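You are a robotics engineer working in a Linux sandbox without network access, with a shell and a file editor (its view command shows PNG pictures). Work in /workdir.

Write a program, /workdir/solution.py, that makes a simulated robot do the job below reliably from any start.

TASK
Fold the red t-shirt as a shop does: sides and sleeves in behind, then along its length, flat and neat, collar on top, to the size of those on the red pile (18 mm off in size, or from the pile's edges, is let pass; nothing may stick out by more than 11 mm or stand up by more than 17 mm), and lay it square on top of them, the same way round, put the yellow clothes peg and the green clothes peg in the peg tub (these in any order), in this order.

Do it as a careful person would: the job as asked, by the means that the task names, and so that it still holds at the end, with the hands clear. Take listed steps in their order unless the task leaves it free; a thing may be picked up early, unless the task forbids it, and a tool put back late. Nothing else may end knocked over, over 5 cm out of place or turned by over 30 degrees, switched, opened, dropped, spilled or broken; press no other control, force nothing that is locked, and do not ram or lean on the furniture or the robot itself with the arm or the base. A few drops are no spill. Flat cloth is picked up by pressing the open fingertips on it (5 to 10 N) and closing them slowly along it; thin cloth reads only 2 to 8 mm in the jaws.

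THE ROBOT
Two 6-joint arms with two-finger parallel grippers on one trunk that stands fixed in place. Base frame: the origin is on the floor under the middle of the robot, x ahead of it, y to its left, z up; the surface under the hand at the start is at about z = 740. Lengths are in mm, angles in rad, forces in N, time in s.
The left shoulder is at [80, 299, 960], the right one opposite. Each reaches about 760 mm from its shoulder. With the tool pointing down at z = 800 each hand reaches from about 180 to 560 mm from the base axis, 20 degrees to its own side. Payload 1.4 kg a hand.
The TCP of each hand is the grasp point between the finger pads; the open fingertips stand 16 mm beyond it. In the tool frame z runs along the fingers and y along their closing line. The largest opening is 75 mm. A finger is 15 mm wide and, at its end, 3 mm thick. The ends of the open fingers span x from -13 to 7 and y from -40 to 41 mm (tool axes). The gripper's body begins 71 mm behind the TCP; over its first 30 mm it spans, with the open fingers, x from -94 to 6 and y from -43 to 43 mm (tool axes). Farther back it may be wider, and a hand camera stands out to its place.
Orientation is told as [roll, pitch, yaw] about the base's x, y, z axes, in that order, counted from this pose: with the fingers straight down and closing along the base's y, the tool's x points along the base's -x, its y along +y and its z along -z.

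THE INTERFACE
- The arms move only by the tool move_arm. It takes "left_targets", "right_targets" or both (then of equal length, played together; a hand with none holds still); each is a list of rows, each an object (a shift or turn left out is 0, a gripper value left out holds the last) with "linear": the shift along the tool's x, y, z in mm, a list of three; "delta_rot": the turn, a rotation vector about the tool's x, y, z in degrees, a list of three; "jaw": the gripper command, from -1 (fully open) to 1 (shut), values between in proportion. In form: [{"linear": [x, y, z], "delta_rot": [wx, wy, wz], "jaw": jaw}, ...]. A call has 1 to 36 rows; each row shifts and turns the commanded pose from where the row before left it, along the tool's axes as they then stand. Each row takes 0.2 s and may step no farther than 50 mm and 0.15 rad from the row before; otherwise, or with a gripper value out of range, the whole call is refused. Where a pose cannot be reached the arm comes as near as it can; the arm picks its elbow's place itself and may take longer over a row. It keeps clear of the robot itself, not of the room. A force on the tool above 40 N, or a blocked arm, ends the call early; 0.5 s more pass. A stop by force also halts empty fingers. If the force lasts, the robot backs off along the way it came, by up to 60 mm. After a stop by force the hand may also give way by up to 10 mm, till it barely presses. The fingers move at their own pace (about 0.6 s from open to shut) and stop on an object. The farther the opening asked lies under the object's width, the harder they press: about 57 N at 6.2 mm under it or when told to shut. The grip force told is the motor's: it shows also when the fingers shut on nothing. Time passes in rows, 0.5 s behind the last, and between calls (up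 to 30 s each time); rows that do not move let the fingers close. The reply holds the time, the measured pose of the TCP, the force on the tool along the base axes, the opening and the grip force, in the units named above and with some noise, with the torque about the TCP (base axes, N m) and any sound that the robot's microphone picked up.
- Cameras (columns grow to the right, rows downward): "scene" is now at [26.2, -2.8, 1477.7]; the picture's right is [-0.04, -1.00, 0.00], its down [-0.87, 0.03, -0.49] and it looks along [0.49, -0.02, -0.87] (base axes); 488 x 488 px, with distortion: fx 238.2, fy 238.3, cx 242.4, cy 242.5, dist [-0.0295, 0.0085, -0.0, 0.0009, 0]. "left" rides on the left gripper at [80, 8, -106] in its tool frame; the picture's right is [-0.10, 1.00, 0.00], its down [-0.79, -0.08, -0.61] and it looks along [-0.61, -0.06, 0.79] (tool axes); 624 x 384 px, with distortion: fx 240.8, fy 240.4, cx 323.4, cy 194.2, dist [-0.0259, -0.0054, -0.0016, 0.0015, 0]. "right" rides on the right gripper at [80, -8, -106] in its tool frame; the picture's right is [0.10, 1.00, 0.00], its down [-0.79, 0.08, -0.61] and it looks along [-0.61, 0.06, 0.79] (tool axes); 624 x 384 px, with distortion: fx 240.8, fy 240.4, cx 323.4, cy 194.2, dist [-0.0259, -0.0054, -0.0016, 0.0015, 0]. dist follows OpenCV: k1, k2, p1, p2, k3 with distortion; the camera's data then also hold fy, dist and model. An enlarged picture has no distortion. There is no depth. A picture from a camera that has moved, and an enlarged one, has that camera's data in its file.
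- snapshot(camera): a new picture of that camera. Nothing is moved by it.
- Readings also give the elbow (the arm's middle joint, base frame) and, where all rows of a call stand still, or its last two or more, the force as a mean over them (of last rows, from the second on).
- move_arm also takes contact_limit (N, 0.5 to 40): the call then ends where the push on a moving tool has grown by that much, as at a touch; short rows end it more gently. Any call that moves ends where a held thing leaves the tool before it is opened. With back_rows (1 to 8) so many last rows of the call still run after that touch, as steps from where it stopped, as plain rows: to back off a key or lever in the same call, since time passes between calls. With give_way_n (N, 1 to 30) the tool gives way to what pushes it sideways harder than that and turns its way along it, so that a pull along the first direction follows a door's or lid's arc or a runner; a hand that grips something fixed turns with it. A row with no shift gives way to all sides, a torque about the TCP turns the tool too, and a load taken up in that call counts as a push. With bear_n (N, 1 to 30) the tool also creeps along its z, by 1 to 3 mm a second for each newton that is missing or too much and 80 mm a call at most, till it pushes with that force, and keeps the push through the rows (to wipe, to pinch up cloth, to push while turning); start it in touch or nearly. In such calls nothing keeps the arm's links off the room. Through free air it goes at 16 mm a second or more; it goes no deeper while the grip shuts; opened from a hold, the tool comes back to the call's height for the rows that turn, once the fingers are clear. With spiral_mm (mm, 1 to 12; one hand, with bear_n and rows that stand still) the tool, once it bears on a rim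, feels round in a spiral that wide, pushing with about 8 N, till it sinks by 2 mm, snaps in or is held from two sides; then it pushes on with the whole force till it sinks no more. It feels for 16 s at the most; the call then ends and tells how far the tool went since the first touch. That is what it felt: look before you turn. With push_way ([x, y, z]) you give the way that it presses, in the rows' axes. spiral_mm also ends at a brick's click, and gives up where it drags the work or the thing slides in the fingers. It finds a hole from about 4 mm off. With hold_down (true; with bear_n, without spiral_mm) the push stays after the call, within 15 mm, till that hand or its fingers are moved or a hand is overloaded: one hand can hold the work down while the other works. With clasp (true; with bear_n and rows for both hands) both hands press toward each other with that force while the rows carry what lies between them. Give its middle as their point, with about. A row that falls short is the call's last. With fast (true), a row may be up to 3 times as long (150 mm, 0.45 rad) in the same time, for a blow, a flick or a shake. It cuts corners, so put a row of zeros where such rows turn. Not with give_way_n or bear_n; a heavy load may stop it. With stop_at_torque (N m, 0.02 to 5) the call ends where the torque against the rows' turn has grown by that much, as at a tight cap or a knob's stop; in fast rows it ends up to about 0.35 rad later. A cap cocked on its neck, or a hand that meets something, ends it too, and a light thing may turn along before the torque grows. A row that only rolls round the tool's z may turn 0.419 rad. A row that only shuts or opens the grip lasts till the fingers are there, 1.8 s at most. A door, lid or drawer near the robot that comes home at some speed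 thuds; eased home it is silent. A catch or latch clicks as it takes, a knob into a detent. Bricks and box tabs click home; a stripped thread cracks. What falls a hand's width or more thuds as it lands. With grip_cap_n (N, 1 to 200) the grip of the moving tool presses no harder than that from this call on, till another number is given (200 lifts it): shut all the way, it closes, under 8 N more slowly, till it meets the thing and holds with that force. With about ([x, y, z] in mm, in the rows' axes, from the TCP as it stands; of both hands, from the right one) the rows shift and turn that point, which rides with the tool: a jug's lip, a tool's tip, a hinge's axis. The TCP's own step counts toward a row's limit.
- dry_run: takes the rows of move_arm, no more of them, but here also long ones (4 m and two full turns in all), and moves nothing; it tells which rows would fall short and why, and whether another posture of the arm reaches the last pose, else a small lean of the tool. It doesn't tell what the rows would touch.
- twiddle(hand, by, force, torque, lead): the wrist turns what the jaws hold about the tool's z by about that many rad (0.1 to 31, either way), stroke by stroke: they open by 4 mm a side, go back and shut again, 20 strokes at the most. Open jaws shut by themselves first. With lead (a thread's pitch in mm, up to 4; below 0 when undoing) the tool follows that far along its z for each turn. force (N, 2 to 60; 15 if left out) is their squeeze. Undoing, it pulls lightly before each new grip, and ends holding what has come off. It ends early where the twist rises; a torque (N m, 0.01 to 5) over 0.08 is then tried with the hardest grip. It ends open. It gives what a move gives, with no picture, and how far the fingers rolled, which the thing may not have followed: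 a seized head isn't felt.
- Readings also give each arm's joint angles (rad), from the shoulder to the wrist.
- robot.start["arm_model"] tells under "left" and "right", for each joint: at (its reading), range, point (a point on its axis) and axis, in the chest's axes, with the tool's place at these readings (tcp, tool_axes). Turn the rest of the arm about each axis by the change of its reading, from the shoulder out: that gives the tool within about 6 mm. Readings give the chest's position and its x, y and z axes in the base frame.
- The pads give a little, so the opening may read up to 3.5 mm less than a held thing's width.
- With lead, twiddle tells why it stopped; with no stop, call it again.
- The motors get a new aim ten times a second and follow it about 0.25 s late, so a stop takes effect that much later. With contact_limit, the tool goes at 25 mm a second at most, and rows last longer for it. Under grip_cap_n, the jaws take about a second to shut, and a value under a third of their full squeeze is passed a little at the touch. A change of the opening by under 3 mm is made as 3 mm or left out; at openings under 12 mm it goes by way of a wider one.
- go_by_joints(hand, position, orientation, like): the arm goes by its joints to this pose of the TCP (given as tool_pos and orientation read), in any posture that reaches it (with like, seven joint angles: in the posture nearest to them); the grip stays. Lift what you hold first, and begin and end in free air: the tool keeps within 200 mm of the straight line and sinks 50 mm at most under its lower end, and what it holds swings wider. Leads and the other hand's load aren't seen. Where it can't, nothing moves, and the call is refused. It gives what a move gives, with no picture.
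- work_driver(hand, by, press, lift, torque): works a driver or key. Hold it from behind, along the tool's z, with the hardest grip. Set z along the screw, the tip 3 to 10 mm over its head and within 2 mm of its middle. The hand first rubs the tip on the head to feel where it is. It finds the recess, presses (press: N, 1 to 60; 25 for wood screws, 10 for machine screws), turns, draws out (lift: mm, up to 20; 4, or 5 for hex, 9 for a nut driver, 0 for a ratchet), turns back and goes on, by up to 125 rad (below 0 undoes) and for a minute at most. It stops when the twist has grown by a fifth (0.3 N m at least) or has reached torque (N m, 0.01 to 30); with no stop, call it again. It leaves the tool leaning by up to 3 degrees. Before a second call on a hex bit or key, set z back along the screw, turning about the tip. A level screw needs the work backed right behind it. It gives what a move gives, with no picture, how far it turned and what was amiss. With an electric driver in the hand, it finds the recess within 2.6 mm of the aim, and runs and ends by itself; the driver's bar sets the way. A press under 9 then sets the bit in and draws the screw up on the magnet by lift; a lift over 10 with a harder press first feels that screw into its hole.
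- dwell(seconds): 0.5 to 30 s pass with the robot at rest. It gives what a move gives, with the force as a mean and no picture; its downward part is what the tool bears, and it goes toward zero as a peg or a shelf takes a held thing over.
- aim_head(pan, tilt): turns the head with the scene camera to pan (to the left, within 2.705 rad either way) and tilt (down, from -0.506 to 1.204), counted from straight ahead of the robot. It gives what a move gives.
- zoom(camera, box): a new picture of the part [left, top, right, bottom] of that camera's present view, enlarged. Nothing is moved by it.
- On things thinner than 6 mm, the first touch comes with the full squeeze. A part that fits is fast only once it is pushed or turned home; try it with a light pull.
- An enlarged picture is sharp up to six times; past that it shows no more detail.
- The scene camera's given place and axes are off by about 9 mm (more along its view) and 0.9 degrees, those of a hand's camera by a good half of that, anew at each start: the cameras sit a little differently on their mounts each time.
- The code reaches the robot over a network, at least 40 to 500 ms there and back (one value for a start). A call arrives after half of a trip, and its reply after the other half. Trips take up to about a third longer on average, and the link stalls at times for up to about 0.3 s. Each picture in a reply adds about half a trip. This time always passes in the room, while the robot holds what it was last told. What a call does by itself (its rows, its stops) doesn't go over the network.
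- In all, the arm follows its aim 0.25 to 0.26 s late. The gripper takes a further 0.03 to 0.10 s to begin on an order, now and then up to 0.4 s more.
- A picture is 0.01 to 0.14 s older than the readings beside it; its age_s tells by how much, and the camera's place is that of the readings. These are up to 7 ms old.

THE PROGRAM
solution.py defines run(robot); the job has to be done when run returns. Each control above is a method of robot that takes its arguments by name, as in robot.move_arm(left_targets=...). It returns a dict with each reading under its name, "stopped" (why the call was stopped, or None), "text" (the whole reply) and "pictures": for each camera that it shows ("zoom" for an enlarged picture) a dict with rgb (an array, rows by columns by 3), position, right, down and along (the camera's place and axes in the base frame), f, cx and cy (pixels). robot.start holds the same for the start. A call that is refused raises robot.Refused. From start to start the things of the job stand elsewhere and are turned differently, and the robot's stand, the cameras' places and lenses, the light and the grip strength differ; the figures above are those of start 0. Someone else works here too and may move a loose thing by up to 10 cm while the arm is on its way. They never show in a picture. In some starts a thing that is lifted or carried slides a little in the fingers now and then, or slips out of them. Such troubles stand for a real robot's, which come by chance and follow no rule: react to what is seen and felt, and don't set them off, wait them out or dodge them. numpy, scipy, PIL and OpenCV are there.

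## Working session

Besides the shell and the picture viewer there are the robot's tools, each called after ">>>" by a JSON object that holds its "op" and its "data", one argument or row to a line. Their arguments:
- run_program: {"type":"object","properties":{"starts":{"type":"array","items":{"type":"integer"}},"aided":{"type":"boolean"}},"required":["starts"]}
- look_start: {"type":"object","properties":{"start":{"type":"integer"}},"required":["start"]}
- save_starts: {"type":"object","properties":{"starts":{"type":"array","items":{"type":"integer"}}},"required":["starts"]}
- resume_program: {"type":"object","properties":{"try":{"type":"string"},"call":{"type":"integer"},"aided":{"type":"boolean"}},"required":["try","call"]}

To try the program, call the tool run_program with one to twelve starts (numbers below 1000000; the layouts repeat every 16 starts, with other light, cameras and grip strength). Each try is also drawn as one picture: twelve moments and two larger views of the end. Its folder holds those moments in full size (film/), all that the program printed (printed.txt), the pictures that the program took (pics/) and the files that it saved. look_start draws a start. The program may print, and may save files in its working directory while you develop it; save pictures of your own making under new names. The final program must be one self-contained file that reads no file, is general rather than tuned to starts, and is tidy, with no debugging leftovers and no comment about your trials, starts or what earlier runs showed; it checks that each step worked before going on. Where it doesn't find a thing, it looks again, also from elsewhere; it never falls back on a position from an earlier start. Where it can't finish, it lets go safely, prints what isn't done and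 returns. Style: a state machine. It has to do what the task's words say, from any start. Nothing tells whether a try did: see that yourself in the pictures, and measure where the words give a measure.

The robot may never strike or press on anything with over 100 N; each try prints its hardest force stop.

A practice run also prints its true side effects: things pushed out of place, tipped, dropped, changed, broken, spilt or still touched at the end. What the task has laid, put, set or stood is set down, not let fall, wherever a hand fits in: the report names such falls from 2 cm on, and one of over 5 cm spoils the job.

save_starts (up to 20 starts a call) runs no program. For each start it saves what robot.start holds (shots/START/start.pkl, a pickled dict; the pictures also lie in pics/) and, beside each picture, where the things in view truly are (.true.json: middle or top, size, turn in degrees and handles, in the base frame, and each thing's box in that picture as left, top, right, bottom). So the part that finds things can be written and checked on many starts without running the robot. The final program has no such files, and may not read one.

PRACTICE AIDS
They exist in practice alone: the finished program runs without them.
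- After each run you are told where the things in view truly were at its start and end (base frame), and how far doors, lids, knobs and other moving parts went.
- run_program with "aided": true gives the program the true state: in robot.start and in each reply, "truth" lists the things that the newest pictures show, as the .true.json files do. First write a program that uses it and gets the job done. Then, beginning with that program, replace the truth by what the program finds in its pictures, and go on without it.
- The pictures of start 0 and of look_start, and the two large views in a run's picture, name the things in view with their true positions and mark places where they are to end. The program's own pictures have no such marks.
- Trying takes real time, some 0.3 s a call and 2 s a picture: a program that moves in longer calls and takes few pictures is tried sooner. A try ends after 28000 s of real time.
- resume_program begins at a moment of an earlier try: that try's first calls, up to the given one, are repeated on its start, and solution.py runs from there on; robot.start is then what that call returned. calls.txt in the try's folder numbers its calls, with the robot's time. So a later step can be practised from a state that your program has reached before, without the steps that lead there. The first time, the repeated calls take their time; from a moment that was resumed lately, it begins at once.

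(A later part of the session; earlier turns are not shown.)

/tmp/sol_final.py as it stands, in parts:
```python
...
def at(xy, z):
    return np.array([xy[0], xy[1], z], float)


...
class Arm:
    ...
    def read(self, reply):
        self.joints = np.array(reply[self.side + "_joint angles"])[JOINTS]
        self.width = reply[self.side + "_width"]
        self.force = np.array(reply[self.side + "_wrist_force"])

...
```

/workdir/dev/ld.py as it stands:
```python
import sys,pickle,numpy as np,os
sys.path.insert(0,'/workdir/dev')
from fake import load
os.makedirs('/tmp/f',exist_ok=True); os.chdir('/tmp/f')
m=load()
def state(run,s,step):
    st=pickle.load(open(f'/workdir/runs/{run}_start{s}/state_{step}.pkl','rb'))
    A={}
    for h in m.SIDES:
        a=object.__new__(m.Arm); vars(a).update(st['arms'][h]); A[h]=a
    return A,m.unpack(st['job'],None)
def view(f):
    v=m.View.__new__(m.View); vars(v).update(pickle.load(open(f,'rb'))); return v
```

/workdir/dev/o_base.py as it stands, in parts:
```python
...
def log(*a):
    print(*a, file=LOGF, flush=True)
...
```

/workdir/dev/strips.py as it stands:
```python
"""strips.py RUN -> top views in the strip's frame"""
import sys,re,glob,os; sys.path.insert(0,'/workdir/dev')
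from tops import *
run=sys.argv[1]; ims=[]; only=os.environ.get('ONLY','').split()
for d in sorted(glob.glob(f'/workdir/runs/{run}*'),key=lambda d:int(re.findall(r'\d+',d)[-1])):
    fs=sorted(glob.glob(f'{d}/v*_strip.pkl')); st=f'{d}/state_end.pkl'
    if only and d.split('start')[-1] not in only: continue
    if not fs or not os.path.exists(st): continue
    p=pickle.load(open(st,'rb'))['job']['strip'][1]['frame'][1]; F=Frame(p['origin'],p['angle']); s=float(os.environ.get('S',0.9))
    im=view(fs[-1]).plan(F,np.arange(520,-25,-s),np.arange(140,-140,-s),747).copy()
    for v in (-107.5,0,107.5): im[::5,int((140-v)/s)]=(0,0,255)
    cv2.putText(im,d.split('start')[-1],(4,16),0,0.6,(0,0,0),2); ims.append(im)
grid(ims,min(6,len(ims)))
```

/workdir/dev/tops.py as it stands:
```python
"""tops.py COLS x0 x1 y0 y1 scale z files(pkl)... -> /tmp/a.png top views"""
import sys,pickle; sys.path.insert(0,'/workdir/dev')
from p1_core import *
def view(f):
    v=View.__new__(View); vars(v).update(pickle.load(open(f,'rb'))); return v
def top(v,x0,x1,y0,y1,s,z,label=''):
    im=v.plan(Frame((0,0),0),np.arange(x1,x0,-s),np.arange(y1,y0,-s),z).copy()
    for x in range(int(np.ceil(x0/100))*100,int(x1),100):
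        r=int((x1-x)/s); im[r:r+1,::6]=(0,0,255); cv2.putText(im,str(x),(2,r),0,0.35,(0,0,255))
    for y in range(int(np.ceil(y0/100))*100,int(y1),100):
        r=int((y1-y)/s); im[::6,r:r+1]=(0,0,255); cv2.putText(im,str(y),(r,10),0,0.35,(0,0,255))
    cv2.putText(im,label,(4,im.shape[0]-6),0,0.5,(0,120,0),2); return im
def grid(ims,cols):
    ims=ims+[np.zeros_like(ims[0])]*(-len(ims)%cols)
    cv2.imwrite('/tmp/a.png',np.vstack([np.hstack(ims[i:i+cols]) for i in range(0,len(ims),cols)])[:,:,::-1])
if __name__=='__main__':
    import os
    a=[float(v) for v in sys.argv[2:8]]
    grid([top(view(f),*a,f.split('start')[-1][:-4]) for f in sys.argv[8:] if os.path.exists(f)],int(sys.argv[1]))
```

View /tmp/a.png

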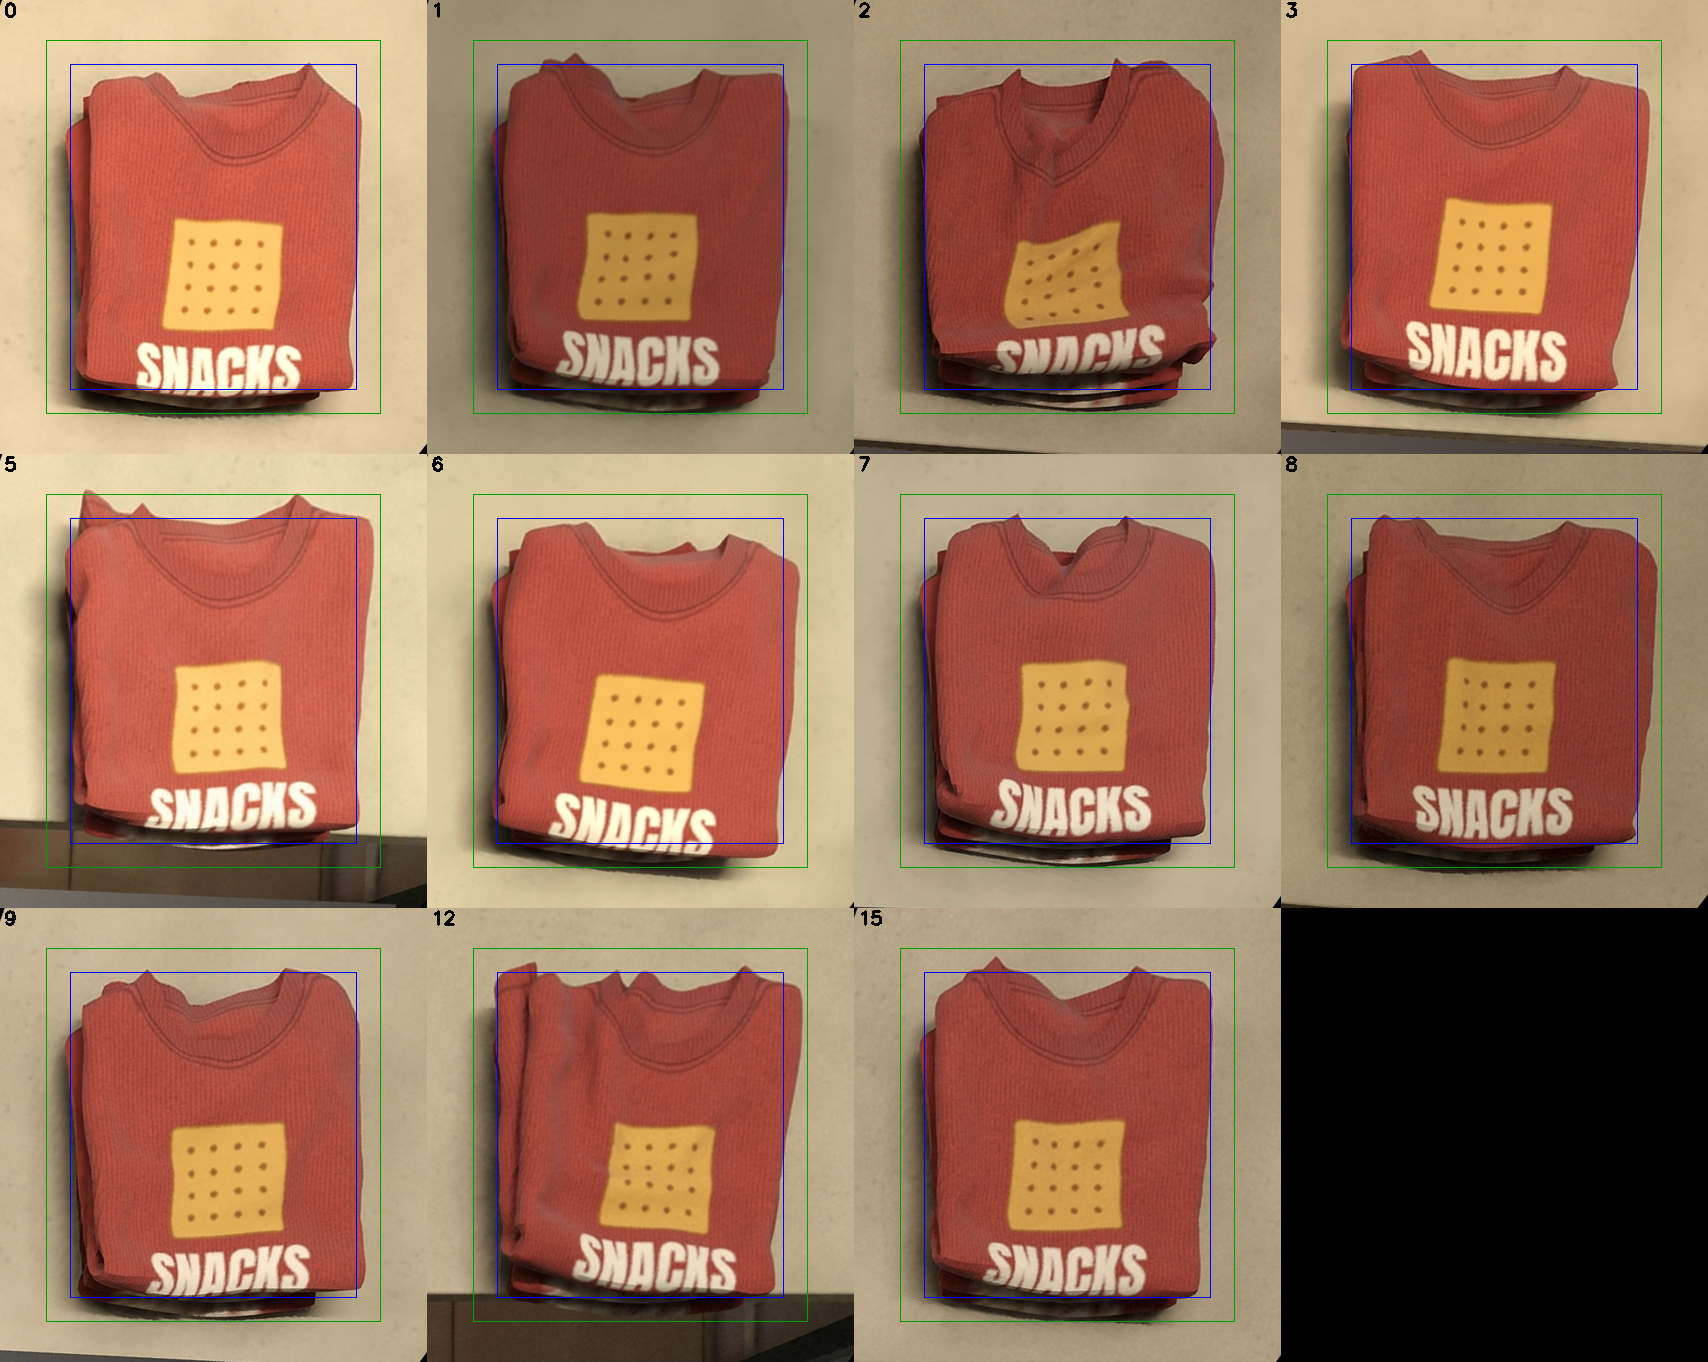

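```bash
cd /workdir; python3 dev/strips.py 031; for s in 0 1 2 3 5 6 7 8 9 12 15; do echo "== $s"; grep -h -E "^(closed|strip widths|grip widths|seen v.._strip)" runs/031_start$s/log.txt | cut -c1-220; done
```

```text
== 0
closed left [-1.9 -0.6  3.7] 5.1 [-0.8  0.2  8.8]
closed right [-2.5 -2.  -3.7] 2.9 [-4.4 -2.5  7. ]
seen v07_strip scene [217.8 -85.4] 0.7 top_z 761.0 neck [473, 5, 742] own [[-2, 49, 742], [0, -22, 741], [383, 65, 741], [382, -60, 748]]
strip widths [200.8 197.3] length 489.658891306793 edges [ 99.9 -98.3]
closed left [-2.9  2.3 -0.3] 6.9 [-1.8  1.6  9.9]
closed right [-0.8  0.2 -0.6] 7.8 [ 0.  -0.1 11.2]
grip widths [6.7, 7.7]
closed left [-0.7  1.8 -0.1] 6.6 [-2.5  1.1 12.5]
closed right [-2.3 -0.9 -1.4] 6.6 [-1.6 -0.2 12.1]
grip widths [6.6, 6.4]
== 1
closed left [-2.2  0.6  1.2] 3.1 [ 0.8 -1.6  8.8]
closed right [-5.2 -0.8 -5.2] 2.6 [2.5 0.8 8.8]
seen v06_strip scene [215.  -86.7] 0.3 top_z 768.0 neck [470, 7, 742] own [[-8, 56, 742], [3, -48, 742], [382, 57, 741], [382, -55, 755]]
strip widths [196.8 201.4] length 486.8036020697186 edges [  99.4 -101. ]
closed left [-4.2  2.8 -3.6] 7.3 [ 0.6  0.  10. ]
closed right [-5.  -0.6  0.7] 6.0 [-1.3 -0.9 10.7]
grip widths [7.0, 6.0]
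closed left [-5.6  5.  -4.4] 7.0 [ 0.1 -1.  11.3]
closed right [-6.4 -0.7  0.5] 7.0 [-1.2 -0.2 12.8]
grip widths [6.8, 6.5]
== 2
closed left [-3.6  0.7  1.7] 1.9 [-0.4  0.5  9.3]
closed right [-4.  -0.8 -4.1] 2.8 [3.2 0.8 9.1]
seen v08_strip scene [216.5 -73.3] -3.4 top_z 777.0 neck [482, 21, 742] own [[12, 20, 742], [49, 14, 742], [393, 36, 741], [389, -42, 753]]
strip widths [182.1 219.8] length 504.91087360084674 edges [ 101.5 -107.7]
closed left [ 2.5  0.8 -1.2] 5.6 [-1.3  0.7  9.3]
closed right [ 3.5 -0.5  0.1] 6.8 [-1.7 -0.5  9.5]
grip widths [5.6, 6.5]
closed left [ 5.   1.3 -2.5] 5.9 [-0.5  0.  10.6]
closed right [-2.3 -1.6  0.4] 8.7 [-1.  -0.6 12.3]
grip widths [5.9, 8.7]
== 3
closed left [-0.6  0.7  0.9] 5.2 [-0.4  0.7 10. ]
closed right [-4.3 -1.6 -3.2] 3.0 [-6.9 -2.1  7.1]
seen v08_strip scene [212.5 -84.7] 0.0 top_z 763.0 neck [473, 9, 742] own [[-1, 47, 742], [8, -29, 742], [394, 56, 741], [389, -49, 746]]
strip widths [197.4 203. ] length 489.5230941582529 edges [ 100.3 -100.8]
closed left [-2.4  4.2 -1.2] 8.5 [-1.2  0.3  9. ]
closed right [-0.4 -2.7 -0.6] 7.8 [-2.4 -0.4 10.1]
grip widths [8.1, 5.2]
closed left [-1.8  4.3 -2. ] 6.7 [-2.6  1.4 12.5]
closed right [ 0.6 -4.  -1.3] 6.7 [-0.7  0.1 12.7]
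grip widths [6.7, 6.7]
== 5
closed left [-11.8   2.6   1.7] 0.0 [ 0.8  0.2 10.1]
closed left [-0.1 -2.1  1.2] 3.4 [-0.9  0.4 10.2]
closed right [-2.  -1.4 -0.7] 2.9 [0.7 0.7 9.3]
seen v08_strip scene [245.1 -95. ] -3.4 top_z 766.0 neck [473, 5, 742] own [[13, 125, 743], [10, -47, 729], [380, 75, 741], [374, -50, 745]]
strip widths [211.5 188.8] length 489.44642681352144 edges [  96.9 -100.4]
closed left [ 0.9  2.4 -0.8] 6.7 [ 1.  -0.3 10.4]
closed right [-0.8 -1.4 -0.5] 5.3 [-0.8 -0.3 11.6]
grip widths [6.6, 5.1]
closed left [ 2.5  3.  -1.7] 8.5 [-2.3  2.1 11.7]
closed right [-1.3 -1.  -0. ] 6.6 [-3.5 -0.6 11.6]
grip widths [8.2, 6.6]
== 6
closed left [-2.4  0.9  1.8] 4.2 [-0.3  0.6  8.3]
closed right [-5.6  0.9 -3.7] 2.7 [-4.2 -1.1  8. ]
seen v06_strip scene [209.9 -92.1] 0.5 top_z 763.0 neck [477, 7, 742] own [[5, 40, 742], [5, -32, 742], [391, 53, 741], [390, -50, 748]]
strip widths [203.6 204.7] length 493.1940098817595 edges [ 102.2 -102.8]
closed left [-4.8  1.  -1.3] 6.6 [-0.8  1.5 11.3]
closed right [-1.5  1.5  0.7] 6.5 [ 0.4  0.  10.3]
grip widths [6.6, 6.5]
closed left [-3.7  2.3 -2.4] 6.8 [-2.4  1.5 10.6]
closed right [-2.2  0.6  0.2] 6.8 [-1.7  0.1 13.1]
grip widths [6.6, 6.6]
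== 7
closed left [0.6 1.  0.7] 4.4 [ 2.7 -4.3  8.9]
closed right [-5.4  1.4 -2.4] 4.4 [1.6 0.4 9.1]
seen v09_strip scene [211.7 -86.2] 0.2 top_z 761.0 neck [474, 8, 742] own [[-4, 44, 742], [2, -20, 741], [389, 59, 741], [383, -59, 746]]
strip widths [196.8 198.7] length 490.0807826447046 edges [ 98.4 -97.4]
closed left [-0.4  3.4 -3.1] 6.7 [ 0.2 -1.5  8.9]
closed right [-1.1 -0.4  2.3] 8.9 [-1.3  0.7 10.1]
grip widths [6.3, 5.2]
closed left [-3.   4.9 -4. ] 8.1 [-0.9  0.6 11.5]
closed right [-1.4 -0.8  2. ] 7.0 [-2.8  0.  12.7]
grip widths [7.8, 6.7]
== 8
closed left [-1.6 -0.2  1.8] 5.9 [-0.5  0.2  9.2]
closed right [-3.  -4.4 -2.1] 3.4 [-0.4 -1.1  6.8]
seen v07_strip scene [217.9 -88.9] 1.2 top_z 769.0 neck [471, 14, 742] own [[-1, 53, 742], [0, -40, 742], [382, 43, 741], [379, -45, 753]]
strip widths [210.6 204.6] length 484.7728753451417 edges [ 104.4 -106. ]
closed left [-2.3  3.5 -0.4] 7.1 [-3.6  2.5 10. ]
closed right [-4.  -2.1  0. ] 7.3 [ 0.9  0.  10. ]
grip widths [7.1, 7.1]
closed left [-3.5  3.6 -1.4] 6.9 [-1.6  0.2 10.7]
closed right [-3.5 -2.8 -0.3] 8.8 [-1.5  0.6 10.3]
grip widths [6.9, 8.4]
== 9
closed left [-2.9  0.1  2.1] 4.9 [ 0.8 -1.1  9.2]
closed right [-2.7 -2.  -0.6] 3.6 [1.2 1.1 9.7]
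seen v07_strip scene [217.1 -87.9] 0.2 top_z 765.0 neck [474, 4, 742] own [[-3, 41, 742], [0, -30, 742], [380, 65, 741], [382, -59, 751]]
strip widths [200.  193.1] length 490.6889683416593 edges [ 99.7 -99.6]
closed left [-1.2  0.3 -0.9] 6.6 [-0.5  0.2 11.1]
closed right [-2.  -1.9  1.1] 7.1 [-1.4  0.6 10.9]
grip widths [6.5, 7.1]
closed left [-4.7  2.7 -1.4] 6.6 [ 0.2 -0.1 12.8]
closed right [-2.5 -2.7  0.2] 7.0 [-2.4 -0.9 14.2]
grip widths [6.6, 6.8]
== 12
closed left [-2.5  0.7  1.2] 5.7 [-0.5  0.8  7.9]
closed right [-4.  -0.6 -2.3] 2.9 [2.3 0.8 9.5]
seen v09_strip scene [250.3 -64.7] -4.1 top_z 768.0 neck [474, -3, 742] own [[-4, 69, 742], [-1, -47, 741], [377, 86, 741], [387, -50, 745]]
strip widths [204.8 183.7] length 490.39289408426055 edges [ 96.  -96.8]
closed left [-4.   4.2 -4.3] 6.2 [ 1.8 -0.6  8.4]
closed right [-2.3 -1.3  0.2] 7.3 [-2.2  1.   9.4]
grip widths [6.2, 7.3]
closed left [ 2.7  3.2 -5. ] 7.0 [-3.   1.5  8.8]
closed right [-1.3 -2.1  0.1] 6.8 [-3.3 -0.4 11.5]
grip widths [6.8, 6.8]
== 15
closed left [-2.3  1.5  2.8] 4.4 [-1.7  1.6  9.7]
closed right [-2.9 -1.7 -1.7] 3.9 [-2.6 -1.2  8.9]
seen v07_strip scene [209.6 -86.5] -0.0 top_z 761.0 neck [474, 8, 742] own [[-3, 28, 742], [4, -22, 742], [383, 69, 741], [389, -64, 753]]
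strip widths [197.9 194.2] length 490.9458208809455 edges [  98.1 -100. ]
closed left [-1.9  2.6 -0.7] 6.7 [-1.6  0.3  9.4]
closed right [-0.7 -2.5  1.2] 6.4 [1.1 0.6 9.7]
grip widths [6.4, 6.4]
closed left [-3.   3.5 -1.1] 7.1 [-1.7  1.3 11.6]
closed right [-2.8 -3.9  0. ] 6.7 [ 0.2  0.7 12.1]
grip widths [6.9, 6.4]
```

View /tmp/a.png

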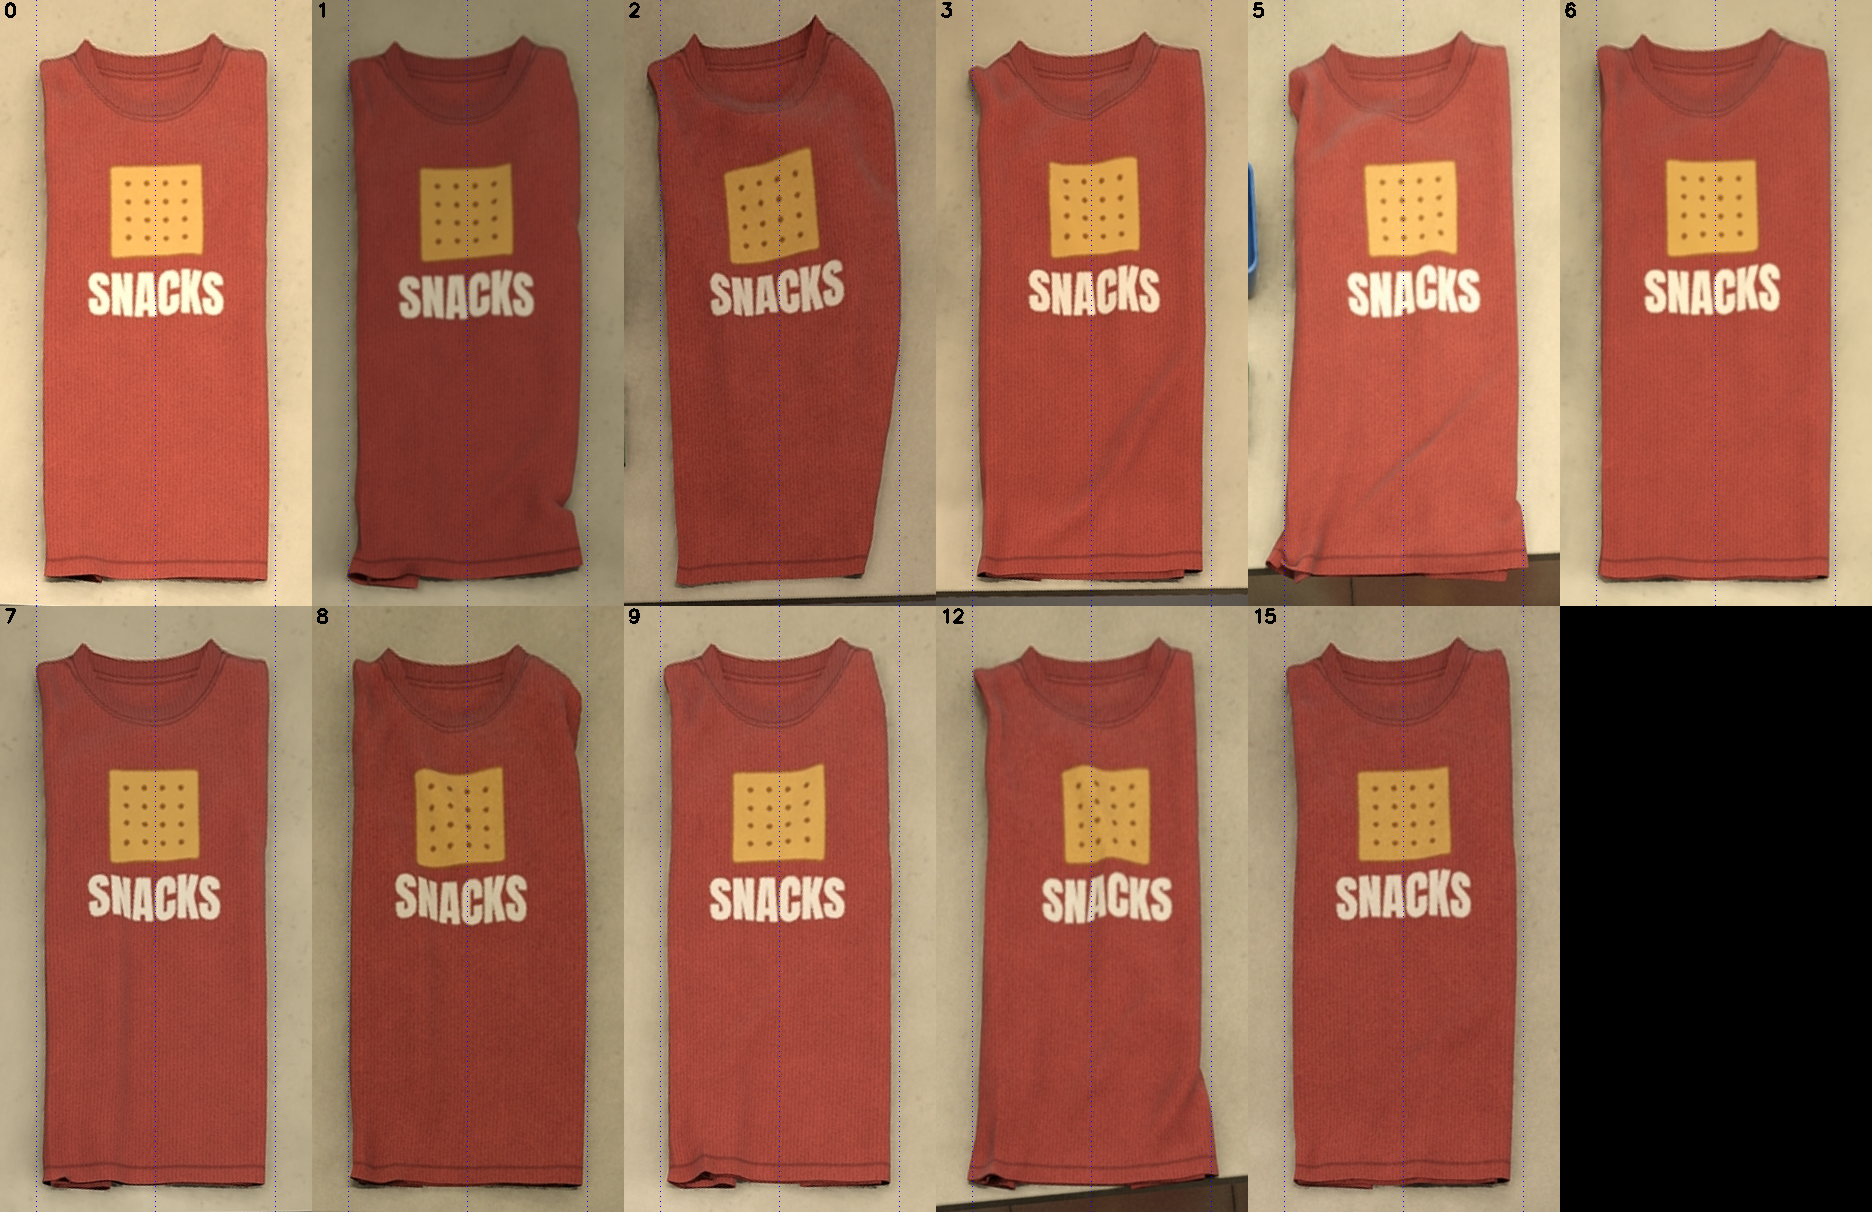

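```bash
cd /workdir; for s in 0 2 5 8 12; do echo "== $s"; sed -n '/===== take_shirt/,/===== fetch_pile/p' runs/031_start$s/log.txt | grep -v -E "^  #" | cut -c1-170; done
```

```text
== 0
===== take_shirt 91 93.5
shirt again [0.2 0.2] -0.027128113567377817 1.0
pinch left [217.7  -8.5 744.9] [ -1.9 -20.1]
closed left [-1.9 -0.6  3.7] 5.1 [-0.8  0.2  8.8]
upper [215.   -8.4 846.1] [615.5 -21.8] [629.8 -17.3] 1.7777000176111906 1.0
upper [215.   -8.4 879.4] [612.8 -17.8] [611.4  -7.4] 3.5048317063774537 1.0
pinch right [611.4  -7.4 746.5] [20.6 34.4]
closed right [-2.5 -2.  -3.7] 2.9 [-4.4 -2.5  7. ]
===== fold_sides 118 126.0
left at [ 221.1   28.8 1109.3] err [ 4.1 -1.3 -3.6] w 2.9 tool z [  1.4 -63.3 -77.4]
right at [ 658.9   30.6 1134.6] err [ -1.    0.6 -22.5] w 2.9 tool z [ 89.1  39.2 -23.2]
left at [ 222.9 -198.4  945.5] err [ 7.   1.6 -7.5] w 2.9 tool z [ -7.6 -79.7 -59.9]
right at [ 656.9 -200.1  944.3] err [-4.  -0.1 -8.7] w 2.9 tool z [ 60.6  10.2 -78.9]
left at [221.7   4.8 755.1] err [ 2.2 -5.2  2. ] w 2.7 tool z [-38.4 -29.2 -87.6]
right at [656.1  10.1 748.8] err [-1.3  0.2 -4.2] w 2.9 tool z [ 72.2   8.3 -68.7]
seen v07_strip scene [217.8 -85.4] 0.7 top_z 761.0 neck [473, 5, 742] own [[-2, 49, 742], [0, -22, 741], [383, 65, 741], [382, -60, 748]]
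strip widths [200.8 197.3] length 489.658891306793 edges [ 99.9 -98.3]
===== fetch_pile 130 147.0
== 2
===== take_shirt 105 138.3
shirt again [-0.   0.2] -0.06677255258348927 1.0
pinch left [ 263.2 -163.9  742.8] [11.3 -2.9]
closed left [-3.6  0.7  1.7] 1.9 [-0.4  0.5  9.3]
upper [ 235.1 -163.9  772.5] [ 665.2 -165.3] [ 666.2 -152.4] 0.828809679817135 1.0
pinch right [ 666.2 -152.4  746.5] [ 9.8 34.4]
closed right [-4.  -0.8 -4.1] 2.8 [3.2 0.8 9.1]
===== fold_sides 127 175.2
left at [ 218.2   31.8 1111.1] err [ 1.1  1.7 -1.8] w 1.9 tool z [  0.4 -63.9 -76.9]
right at [ 657.4   30.8 1142.2] err [ -2.5   0.9 -14.9] w 2.5 tool z [ 89.6  38.6 -22.1]
left at [ 214.9 -194.3  942.7] err [ -1.1   5.6 -10.3] w 1.9 tool z [ -9.8 -79.3 -60.1]
right at [ 656.5 -201.7  946.7] err [-4.4 -1.6 -6.3] w 2.5 tool z [ 61.4   9.8 -78.3]
left at [220.3   8.6 752.5] err [ 0.8 -1.5 -0.5] w 1.9 tool z [-38.9 -28.6 -87.6]
right at [656.4   8.4 752.9] err [-1.  -1.5 -0.1] w 2.5 tool z [ 72.7   8.1 -68.2]
seen v08_strip scene [216.5 -73.3] -3.4 top_z 777.0 neck [482, 21, 742] own [[12, 20, 742], [49, 14, 742], [393, 36, 741], [389, -42, 753]]
strip widths [182.1 219.8] length 504.91087360084674 edges [ 101.5 -107.7]
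===== fetch_pile 139 199.6
== 5
===== take_shirt 105 115.1
shirt again [0.  0.1] -0.0178983981016382 1.0
pinch left [ 310.2 -184.   744.6] [-19.3  17.2]
closed left [-11.8   2.6   1.7] 0.0 [ 0.8  0.2 10.1]
pinch left [ 306.2 -183.8  744.6] [-25.   17.2]
closed left [-0.1 -2.1  1.2] 3.4 [-0.9  0.4 10.2]
upper [ 245.3 -183.7  772.5] [ 671.  -197.4] [ 658.2 -165.4] 5.004825913028389 0.9876543209876543
pinch right [ 658.2 -165.4  746.2] [10.4 31.5]
closed right [-2.  -1.4 -0.7] 2.9 [0.7 0.7 9.3]
===== fold_sides 133 153.5
left at [ 267.4   12.6 1111.2] err [ 7.7 -0.8 -1.8] w 3.2 tool z [ -1.3 -64.4 -76.5]
right at [ 693.6  -10.1 1144.1] err [ -4.    4.1 -12.7] w 2.7 tool z [ 92.8  33.2 -17.1]
left at [ 251.1 -213.6  943.9] err [ 6.9  2.5 -9. ] w 3.2 tool z [-12.2 -78.9 -60.2]
right at [ 677.6 -241.5  942.4] err [ -6.6   2.3 -10.5] w 2.7 tool z [ 65.5   6.6 -75.3]
left at [266.7 -12.5 755.6] err [ 5.8 -5.8  2.7] w 3.2 tool z [-40.1 -27.6 -87.4]
right at [691.2 -35.8 754.8] err [-2.7 -1.7  1.9] w 2.7 tool z [ 77.1   4.9 -63.5]
seen v08_strip scene [245.1 -95. ] -3.4 top_z 766.0 neck [473, 5, 742] own [[13, 125, 743], [10, -47, 729], [380, 75, 741], [374, -50, 745]]
strip widths [211.5 188.8] length 489.44642681352144 edges [  96.9 -100.4]
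===== fetch_pile 145 175.1
== 8
===== take_shirt 91 89.7
shirt again [-0.2  0.3] -0.0462265096675411 1.0
pinch left [247.4   4.4 743.9] [ -0.1 -11.5]
closed left [-1.6 -0.2  1.8] 5.9 [-0.5  0.2  9.2]
upper [215.    4.4 874.5] [601.4   4. ] [620.9  26.4] 8.661407132927462 1.0
upper [215.    4.4 929.5] [590.3  21.7] [583.2  37. ] 11.626803204935106 1.0
pinch right [583.2  37.  746.5] [26.4 34.4]
closed right [-3.  -4.4 -2.1] 3.4 [-0.4 -1.1  6.8]
===== fold_sides 118 121.4
left at [ 221.5   29.4 1110.7] err [ 4.4 -0.7 -2.2] w 2.9 tool z [  1.1 -64.2 -76.7]
right at [ 655.7   35.9 1149. ] err [-4.   6.  -8.1] w 3.1 tool z [ 89.4  40.1 -20. ]
left at [ 220.3 -196.1  942.1] err [  4.4   3.8 -11. ] w 2.9 tool z [ -8.7 -79.3 -60.2]
right at [ 655.1 -202.8  944.1] err [-5.8 -2.8 -9. ] w 3.1 tool z [ 60.5  10.2 -79. ]
left at [221.1   4.9 755.8] err [ 1.6 -5.1  2.6] w 2.9 tool z [-38.9 -29.6 -87.3]
right at [656.5  10.7 751.1] err [-0.8  0.8 -1.9] w 3.1 tool z [ 72.8   9.3 -67.9]
seen v07_strip scene [217.9 -88.9] 1.2 top_z 769.0 neck [471, 14, 742] own [[-1, 53, 742], [0, -40, 742], [382, 43, 741], [379, -45, 753]]
strip widths [210.6 204.6] length 484.7728753451417 edges [ 104.4 -106. ]
===== fetch_pile 130 142.1
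== 12
===== take_shirt 108 111.6
shirt again [0.2 0.1] -0.05604778768585222 1.0
pinch left [300.1 -89.7 742.5] [ 1.5 -0. ]
closed left [-2.5  0.7  1.2] 5.7 [-0.5  0.8  7.9]
upper [215.  -89.7 799.4] [640.  -80.6] [642.7 -41.7] 7.929737655786256 1.0
upper [215.  -89.7 841.2] [624.9 -44.1] [632.2 -38.2] 9.825441531071062 1.0
pinch right [632.2 -38.2 746.5] [20.2 34.4]
closed right [-4.  -0.6 -2.3] 2.9 [2.3 0.8 9.5]
===== fold_sides 135 144.3
left at [ 266.5   45.2 1108.4] err [ 4.5  0.2 -4.4] w 2.9 tool z [ -4.4 -63.7 -76.9]
right at [ 701.6    9.5 1151.2] err [-5.7  0.1 -6.2] w 2.9 tool z [93.9 34.  -6. ]
left at [ 247.9 -180.8  944.1] err [ 5.3  3.4 -9.1] w 2.9 tool z [-14.3 -78.5 -60.3]
right at [ 684.6 -220.6  946.8] err [-5.5 -0.6 -6.2] w 2.6 tool z [ 68.7   6.6 -72.4]
left at [264.8  20.8 753.4] err [ 2.  -4.   0.3] w 2.9 tool z [-41.2 -25.8 -87.4]
right at [699.6 -11.1 752.5] err [-3.8 -0.8 -0.5] w 2.6 tool z [ 82.3   7.4 -56.3]
seen v09_strip scene [250.3 -64.7] -4.1 top_z 768.0 neck [474, -3, 742] own [[-4, 69, 742], [-1, -47, 741], [377, 86, 741], [387, -50, 745]]
strip widths [204.8 183.7] length 490.39289408426055 edges [ 96.  -96.8]
===== fetch_pile 147 167.0
```

```bash
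cd /workdir; cat > /tmp/q.py <<'E'
from ld import *
import re
for s in (0,1,2,3,5,6,7,8,9,12,15):
    A,j=state('031',s,'fold_sides')
    L=open(f'/workdir/runs/031_start{s}/log.txt').read()
    t=L[L.index('===== take_shirt'):L.index('===== fetch_pile')]
    print(s,j['grips'],j['shirt'].origin,round(np.degrees(j['shirt'].angle),1),re.findall(r'pinch left.*',t),re.findall(r'closed left \[.*?\] (\S+)',t),re.findall(r'left at.* w (\S+)',t), j['lane'].origin)
E
cd dev; python3 -c "exec(open('/tmp/q.py').read())"; sed -n '/===== take_shirt/,/===== put_pegs/p' ../runs/031_start4/log.txt | grep -v "^  #" | cut -c1-200 | head -30
```

```text
0 [ 17. 450.] [ 197.3 -110.3] -1.9 ['pinch left [217.7  -8.5 744.9] [ -1.9 -20.1]'] ['5.1'] ['2.9', '2.9', '2.7'] [205.  -85.5]
1 [ 29. 450.] [ 181.1 -188.4] 1.2 ['pinch left [208.  -85.3 745.9] [ -4.5 -28.6]'] ['3.1'] ['2.9', '2.6', '2.6'] [205.  -85.5]
2 [ 17. 450.] [ 245.8 -266.4] -0.2 ['pinch left [ 263.2 -163.9  742.8] [11.3 -2.9]'] ['1.9'] ['1.9', '1.9', '1.9'] [205.  -85.5]
3 [ 17. 450.] [ 244.7 -247.8] 0.6 ['pinch left [ 260.5 -145.1  743.5] [ 6.4 -8.6]'] ['5.2'] ['3.0', '3.0', '3.0'] [205.  -85.5]
5 [ 21. 450.] [ 281.4 -285.5] -2.1 ['pinch left [ 310.2 -184.   744.6] [-19.3  17.2]', 'pinch left [ 306.2 -183.8  744.6] [-25.   17.2]'] ['0.0', '3.4'] ['3.2', '3.2', '3.2'] [ 236.4 -100.9]
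6 [ 29. 450.] [ 177.6 -247.7] -0.1 ['pinch left [ 206.8 -145.2  745.9] [ 11.3 -28.6]'] ['4.2'] ['4.1', '4.1', '3.9'] [205.  -85.5]
7 [ 17. 450.] [ 199.6 -197.6] 2.4 ['pinch left [212.4 -94.5 745.9] [ -3.4 -28.6]'] ['4.4'] ['3.0', '3.0', '3.0'] [205.  -85.5]
8 [ 17. 450.] [230.2 -98.1] -0.1 ['pinch left [247.4   4.4 743.9] [ -0.1 -11.5]'] ['5.9'] ['2.9', '2.9', '2.9'] [205.  -85.5]
9 [ 21. 450.] [193.  -96.4] 3.9 ['pinch left [207.    7.3 745.9] [ -7.5 -28.6]'] ['4.9'] ['2.7', '2.6', '2.6'] [205.  -85.5]
12 [ 13. 450.] [ 289.8 -192.5] 1.5 ['pinch left [300.1 -89.7 742.5] [ 1.5 -0. ]'] ['5.7'] ['2.9', '2.9', '2.9'] [244.8 -69.6]
15 [ 13. 450.] [242.8 -94.6] -1.1 ['pinch left [257.8   7.6 743.2] [-1.1 -5.7]'] ['4.4'] ['3.9', '3.9', '3.9'] [205.  -85.5]
===== take_shirt 88 83.0
shirt again [-0.1  0.1] -0.03506640351770652 1.0
TROUBLE take_shirt the left hand cannot get at the shirt
Traceback (most recent call last):
  File "solution.py", line 1613, in run
    mark(job, state); getattr(job, state)()
                      ~~~~~~~~~~~~~~~~~~~^^
  File "solution.py", line 1196, in take_shirt
    hem = us[pinch_up(body, "left", [shirt.world([u, top[1]]) for u in us], shirt.angle, 0.5)]
             ~~~~~~~~^^^^^^^^^^^^^^^^^^^^^^^^^^^^^^^^^^^^^^^^^^^^^^^^^^^^^^^^^^^^^^^^^^^^^^^^
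  File "solution.py", line 943, in pinch_up
    raise Barred(f"the {side} hand cannot get at the shirt")
<run_path>.Barred: the left hand cannot get at the shirt

===== take_shirt 99 92.4
shirt again [-0.1  0.1] -0.035589117260795305 1.0
TROUBLE take_shirt the left hand cannot get at the shirt
Traceback (most recent call last):
  File "solution.py", line 1613, in run
    mark(job, state); getattr(job, state)()
                      ~~~~~~~~~~~~~~~~~~~^^
  File "solution.py", line 1196, in take_shirt
    hem = us[pinch_up(body, "left", [shirt.world([u, top[1]]) for u in us], shirt.angle, 0.5)]
             ~~~~~~~~^^^^^^^^^^^^^^^^^^^^^^^^^^^^^^^^^^^^^^^^^^^^^^^^^^^^^^^^^^^^^^^^^^^^^^^^
  File "solution.py", line 943, in pinch_up
    raise Barred(f"the {side} hand cannot get at the shirt")
<run_path>.Barred: the left hand cannot get at the shirt

===== put_pegs 110 100.7
```

```bash
cd /workdir; ls runs/031_start2/film runs/031_start2/pics | head -100 | tr '\n' ' '; grep -n -E "^  #1(0[5-9]|[12][0-9]|3[0-9])" runs/031_start2/log.txt | cut -c1-160
```

```text
runs/031_start2/film: 00_0s.png 01_18s.png 02_38s.png 03_63s.png 04_83s.png 05_111s.png 06_134s.png 07_168s.png 08_201s.png 09_256s.png 10_302s.png 11_363s.png  runs/031_start2/pics: 000_left.json 000_left.png 000_right.json 000_right.png 000_scene.json 000_scene.png 005_scene.json 005_scene.png 006_zoom.json 006_zoom.png 009_right.json 009_right.png 013_right.json 013_right.png 017_right.json 017_right.png 020_right.json 020_right.png 024_right.json 024_right.png 027_right.json 027_right.png 031_right.json 031_right.png 035_right.json 035_right.png 038_right.json 038_right.png 042_right.json 042_right.png 045_right.json 045_right.png 049_right.json 049_right.png 056_left.json 056_left.png 059_left.json 059_left.png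 063_left.json 063_left.png 066_left.json 066_left.png 070_left.json 070_left.png 073_left.json 073_left.png 077_left.json 077_left.png 080_left.json 080_left.png 084_left.json 084_left.png 087_left.json 087_left.png 091_left.json 091_left.png 095_left.json 095_left.png 098_scene.json 098_scene.png 101_zoom.json 101_zoom.png 102_zoom.json 102_zoom.png 103_zoom.json 103_zoom.png 104_zoom.json 104_zoom.png 108_left.json 108_left.png 117_left.json 117_left.png 124_left.json 124_left.png 128_zoom.json 128_zoom.png 143_right.json 143_right.png 164_zoom.json 164_zoom.png 177_zoom.json 177_zoom.png 197_zoom.json 197_zoom.png 201_zoom.json 89:  #105 t=138.3 snapshot  {'camera': 'left'}   
92:  #107 t=141.9 move_arm 8  l:w31.9 F[-0.8, -0.3, -1.2] r:w75.0 F[-0.3, 0.3, 0.0]  
93:  #108 t=141.9 zoom  {'camera': 'scene', 'box': [144, 131, 413, 400]}   
95:  #110 t=146.9 move_arm 14  l:w37.8 F[1.5, -2.2, -0.4]  
97:  #112 t=151.4 move_arm 16  l:w1.9 F[-0.4, 0.5, 9.3]  
99:  #114 t=153.8 move_arm 5  l:w1.9 F[-2.5, 5.0, -0.5]  
100:  #116 t=157.3 move_arm 11  l:w1.9 F[-0.3, -0.2, -0.2]  
101:  #118 t=159.5 move_arm 4  l:w1.9 F[-0.5, -0.1, -0.5]  
102:  #120 t=164.4 move_arm 16  r:w75.0 F[-3.7, -1.3, -1.0]  
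103:  #121 t=164.4 snapshot  {'camera': 'right'}   
105:  #123 t=168.1 move_arm 8  r:w38.1 F[-1.0, -0.7, -0.5]  
107:  #125 t=172.7 move_arm 16  r:w2.8 F[3.2, 0.8, 9.1]  
109:  #127 t=175.2 move_arm 6  r:w2.8 F[-0.1, 0.7, -0.7]  
111:  #129 t=180.4 move_arm 18  l:w1.9 F[0.6, -0.2, -0.4] r:w2.5 F[-0.2, 0.7, 0.3]  
114:  #131 t=184.9 move_arm 15  l:w1.9 F[0.7, 0.5, -0.2] r:w2.5 F[-6.8, -1.4, -2.1]  
117:  #133 t=189.3 move_arm 15  l:w1.9 F[0.7, 0.8, -0.6] r:w2.5 F[3.4, 1.7, -0.1]  
120:  #134 t=190.7 move_arm 1  l:w22.0 F[1.0, -0.8, 0.3] r:w21.7 F[4.7, 2.5, -0.5]  
121:  #136 t=193.5 move_arm 7  l:w22.0 F[0.5, -0.6, 0.1] r:w21.7 F[2.3, 1.9, 1.1]  
122:  #138 t=199.6 move_arm 24  l:w22.0 F[0.1, -0.4, 0.5] r:w21.7 F[0.0, -0.5, 0.3]  
123:  #139 t=199.6 zoom  {'camera': 'scene', 'box': [141, 184, 324, 367]}   
```

View /workdir/runs/031_start2/film.png

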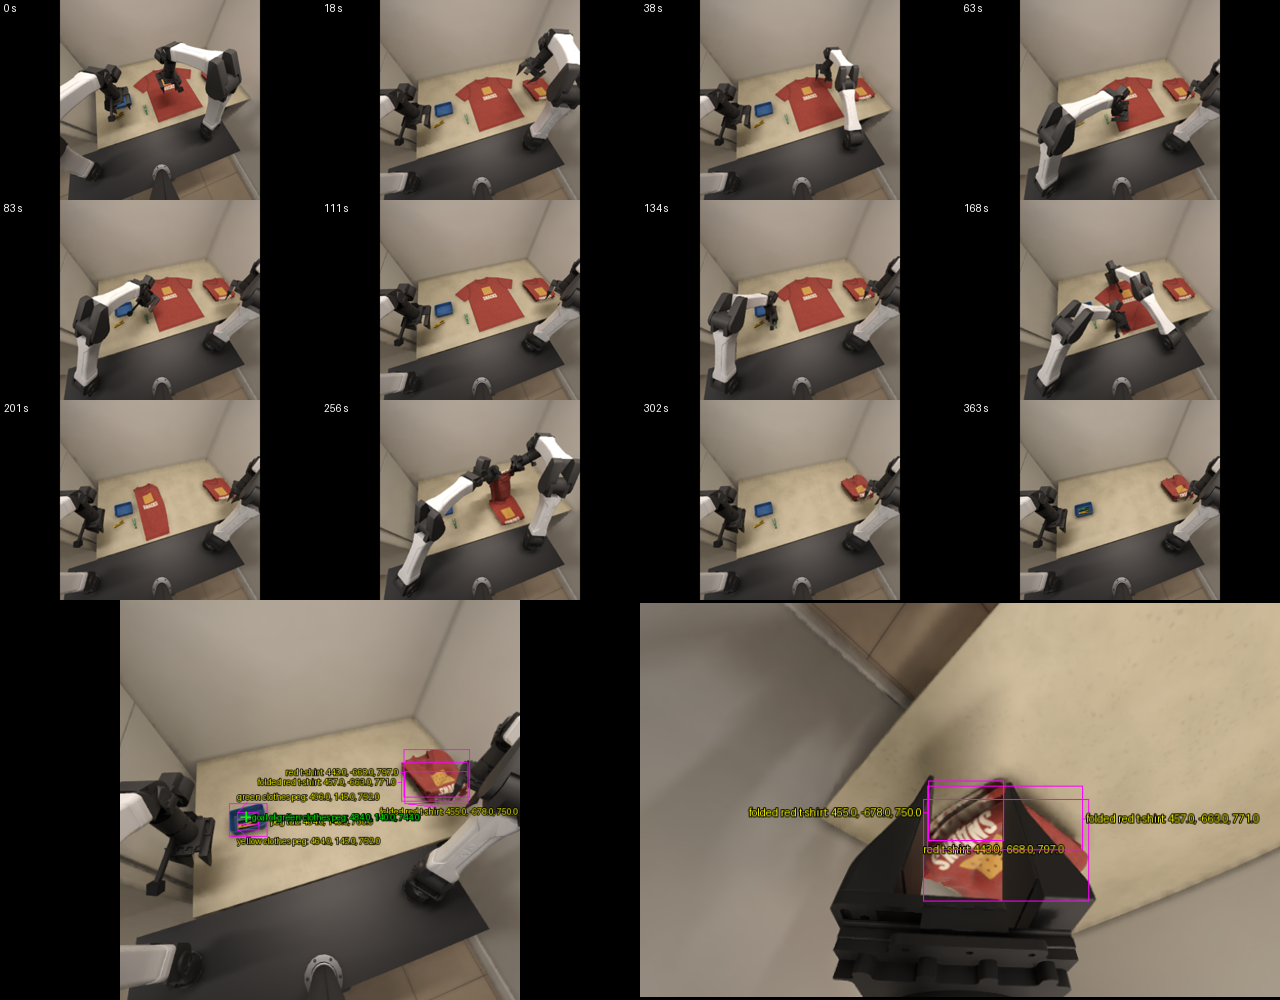

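```bash
cd /workdir; python3 - <<'E'
import cv2,numpy as np
a=cv2.imread('runs/031_start2/film/07_168s.png'); b=cv2.imread('runs/031_start2/pics/143_right.png')
print(a.shape,b.shape)
h=a.shape[0]; a=cv2.resize(a[int(h*.2):int(h*.7),int(h*.3):int(h*.8)],(700,700),interpolation=cv2.INTER_CUBIC); b=cv2.resize(b,(1137,700))
cv2.imwrite('/tmp/a.png',np.hstack([a,b]))
E
```

```text
(400, 640, 3) (384, 624, 3)
```

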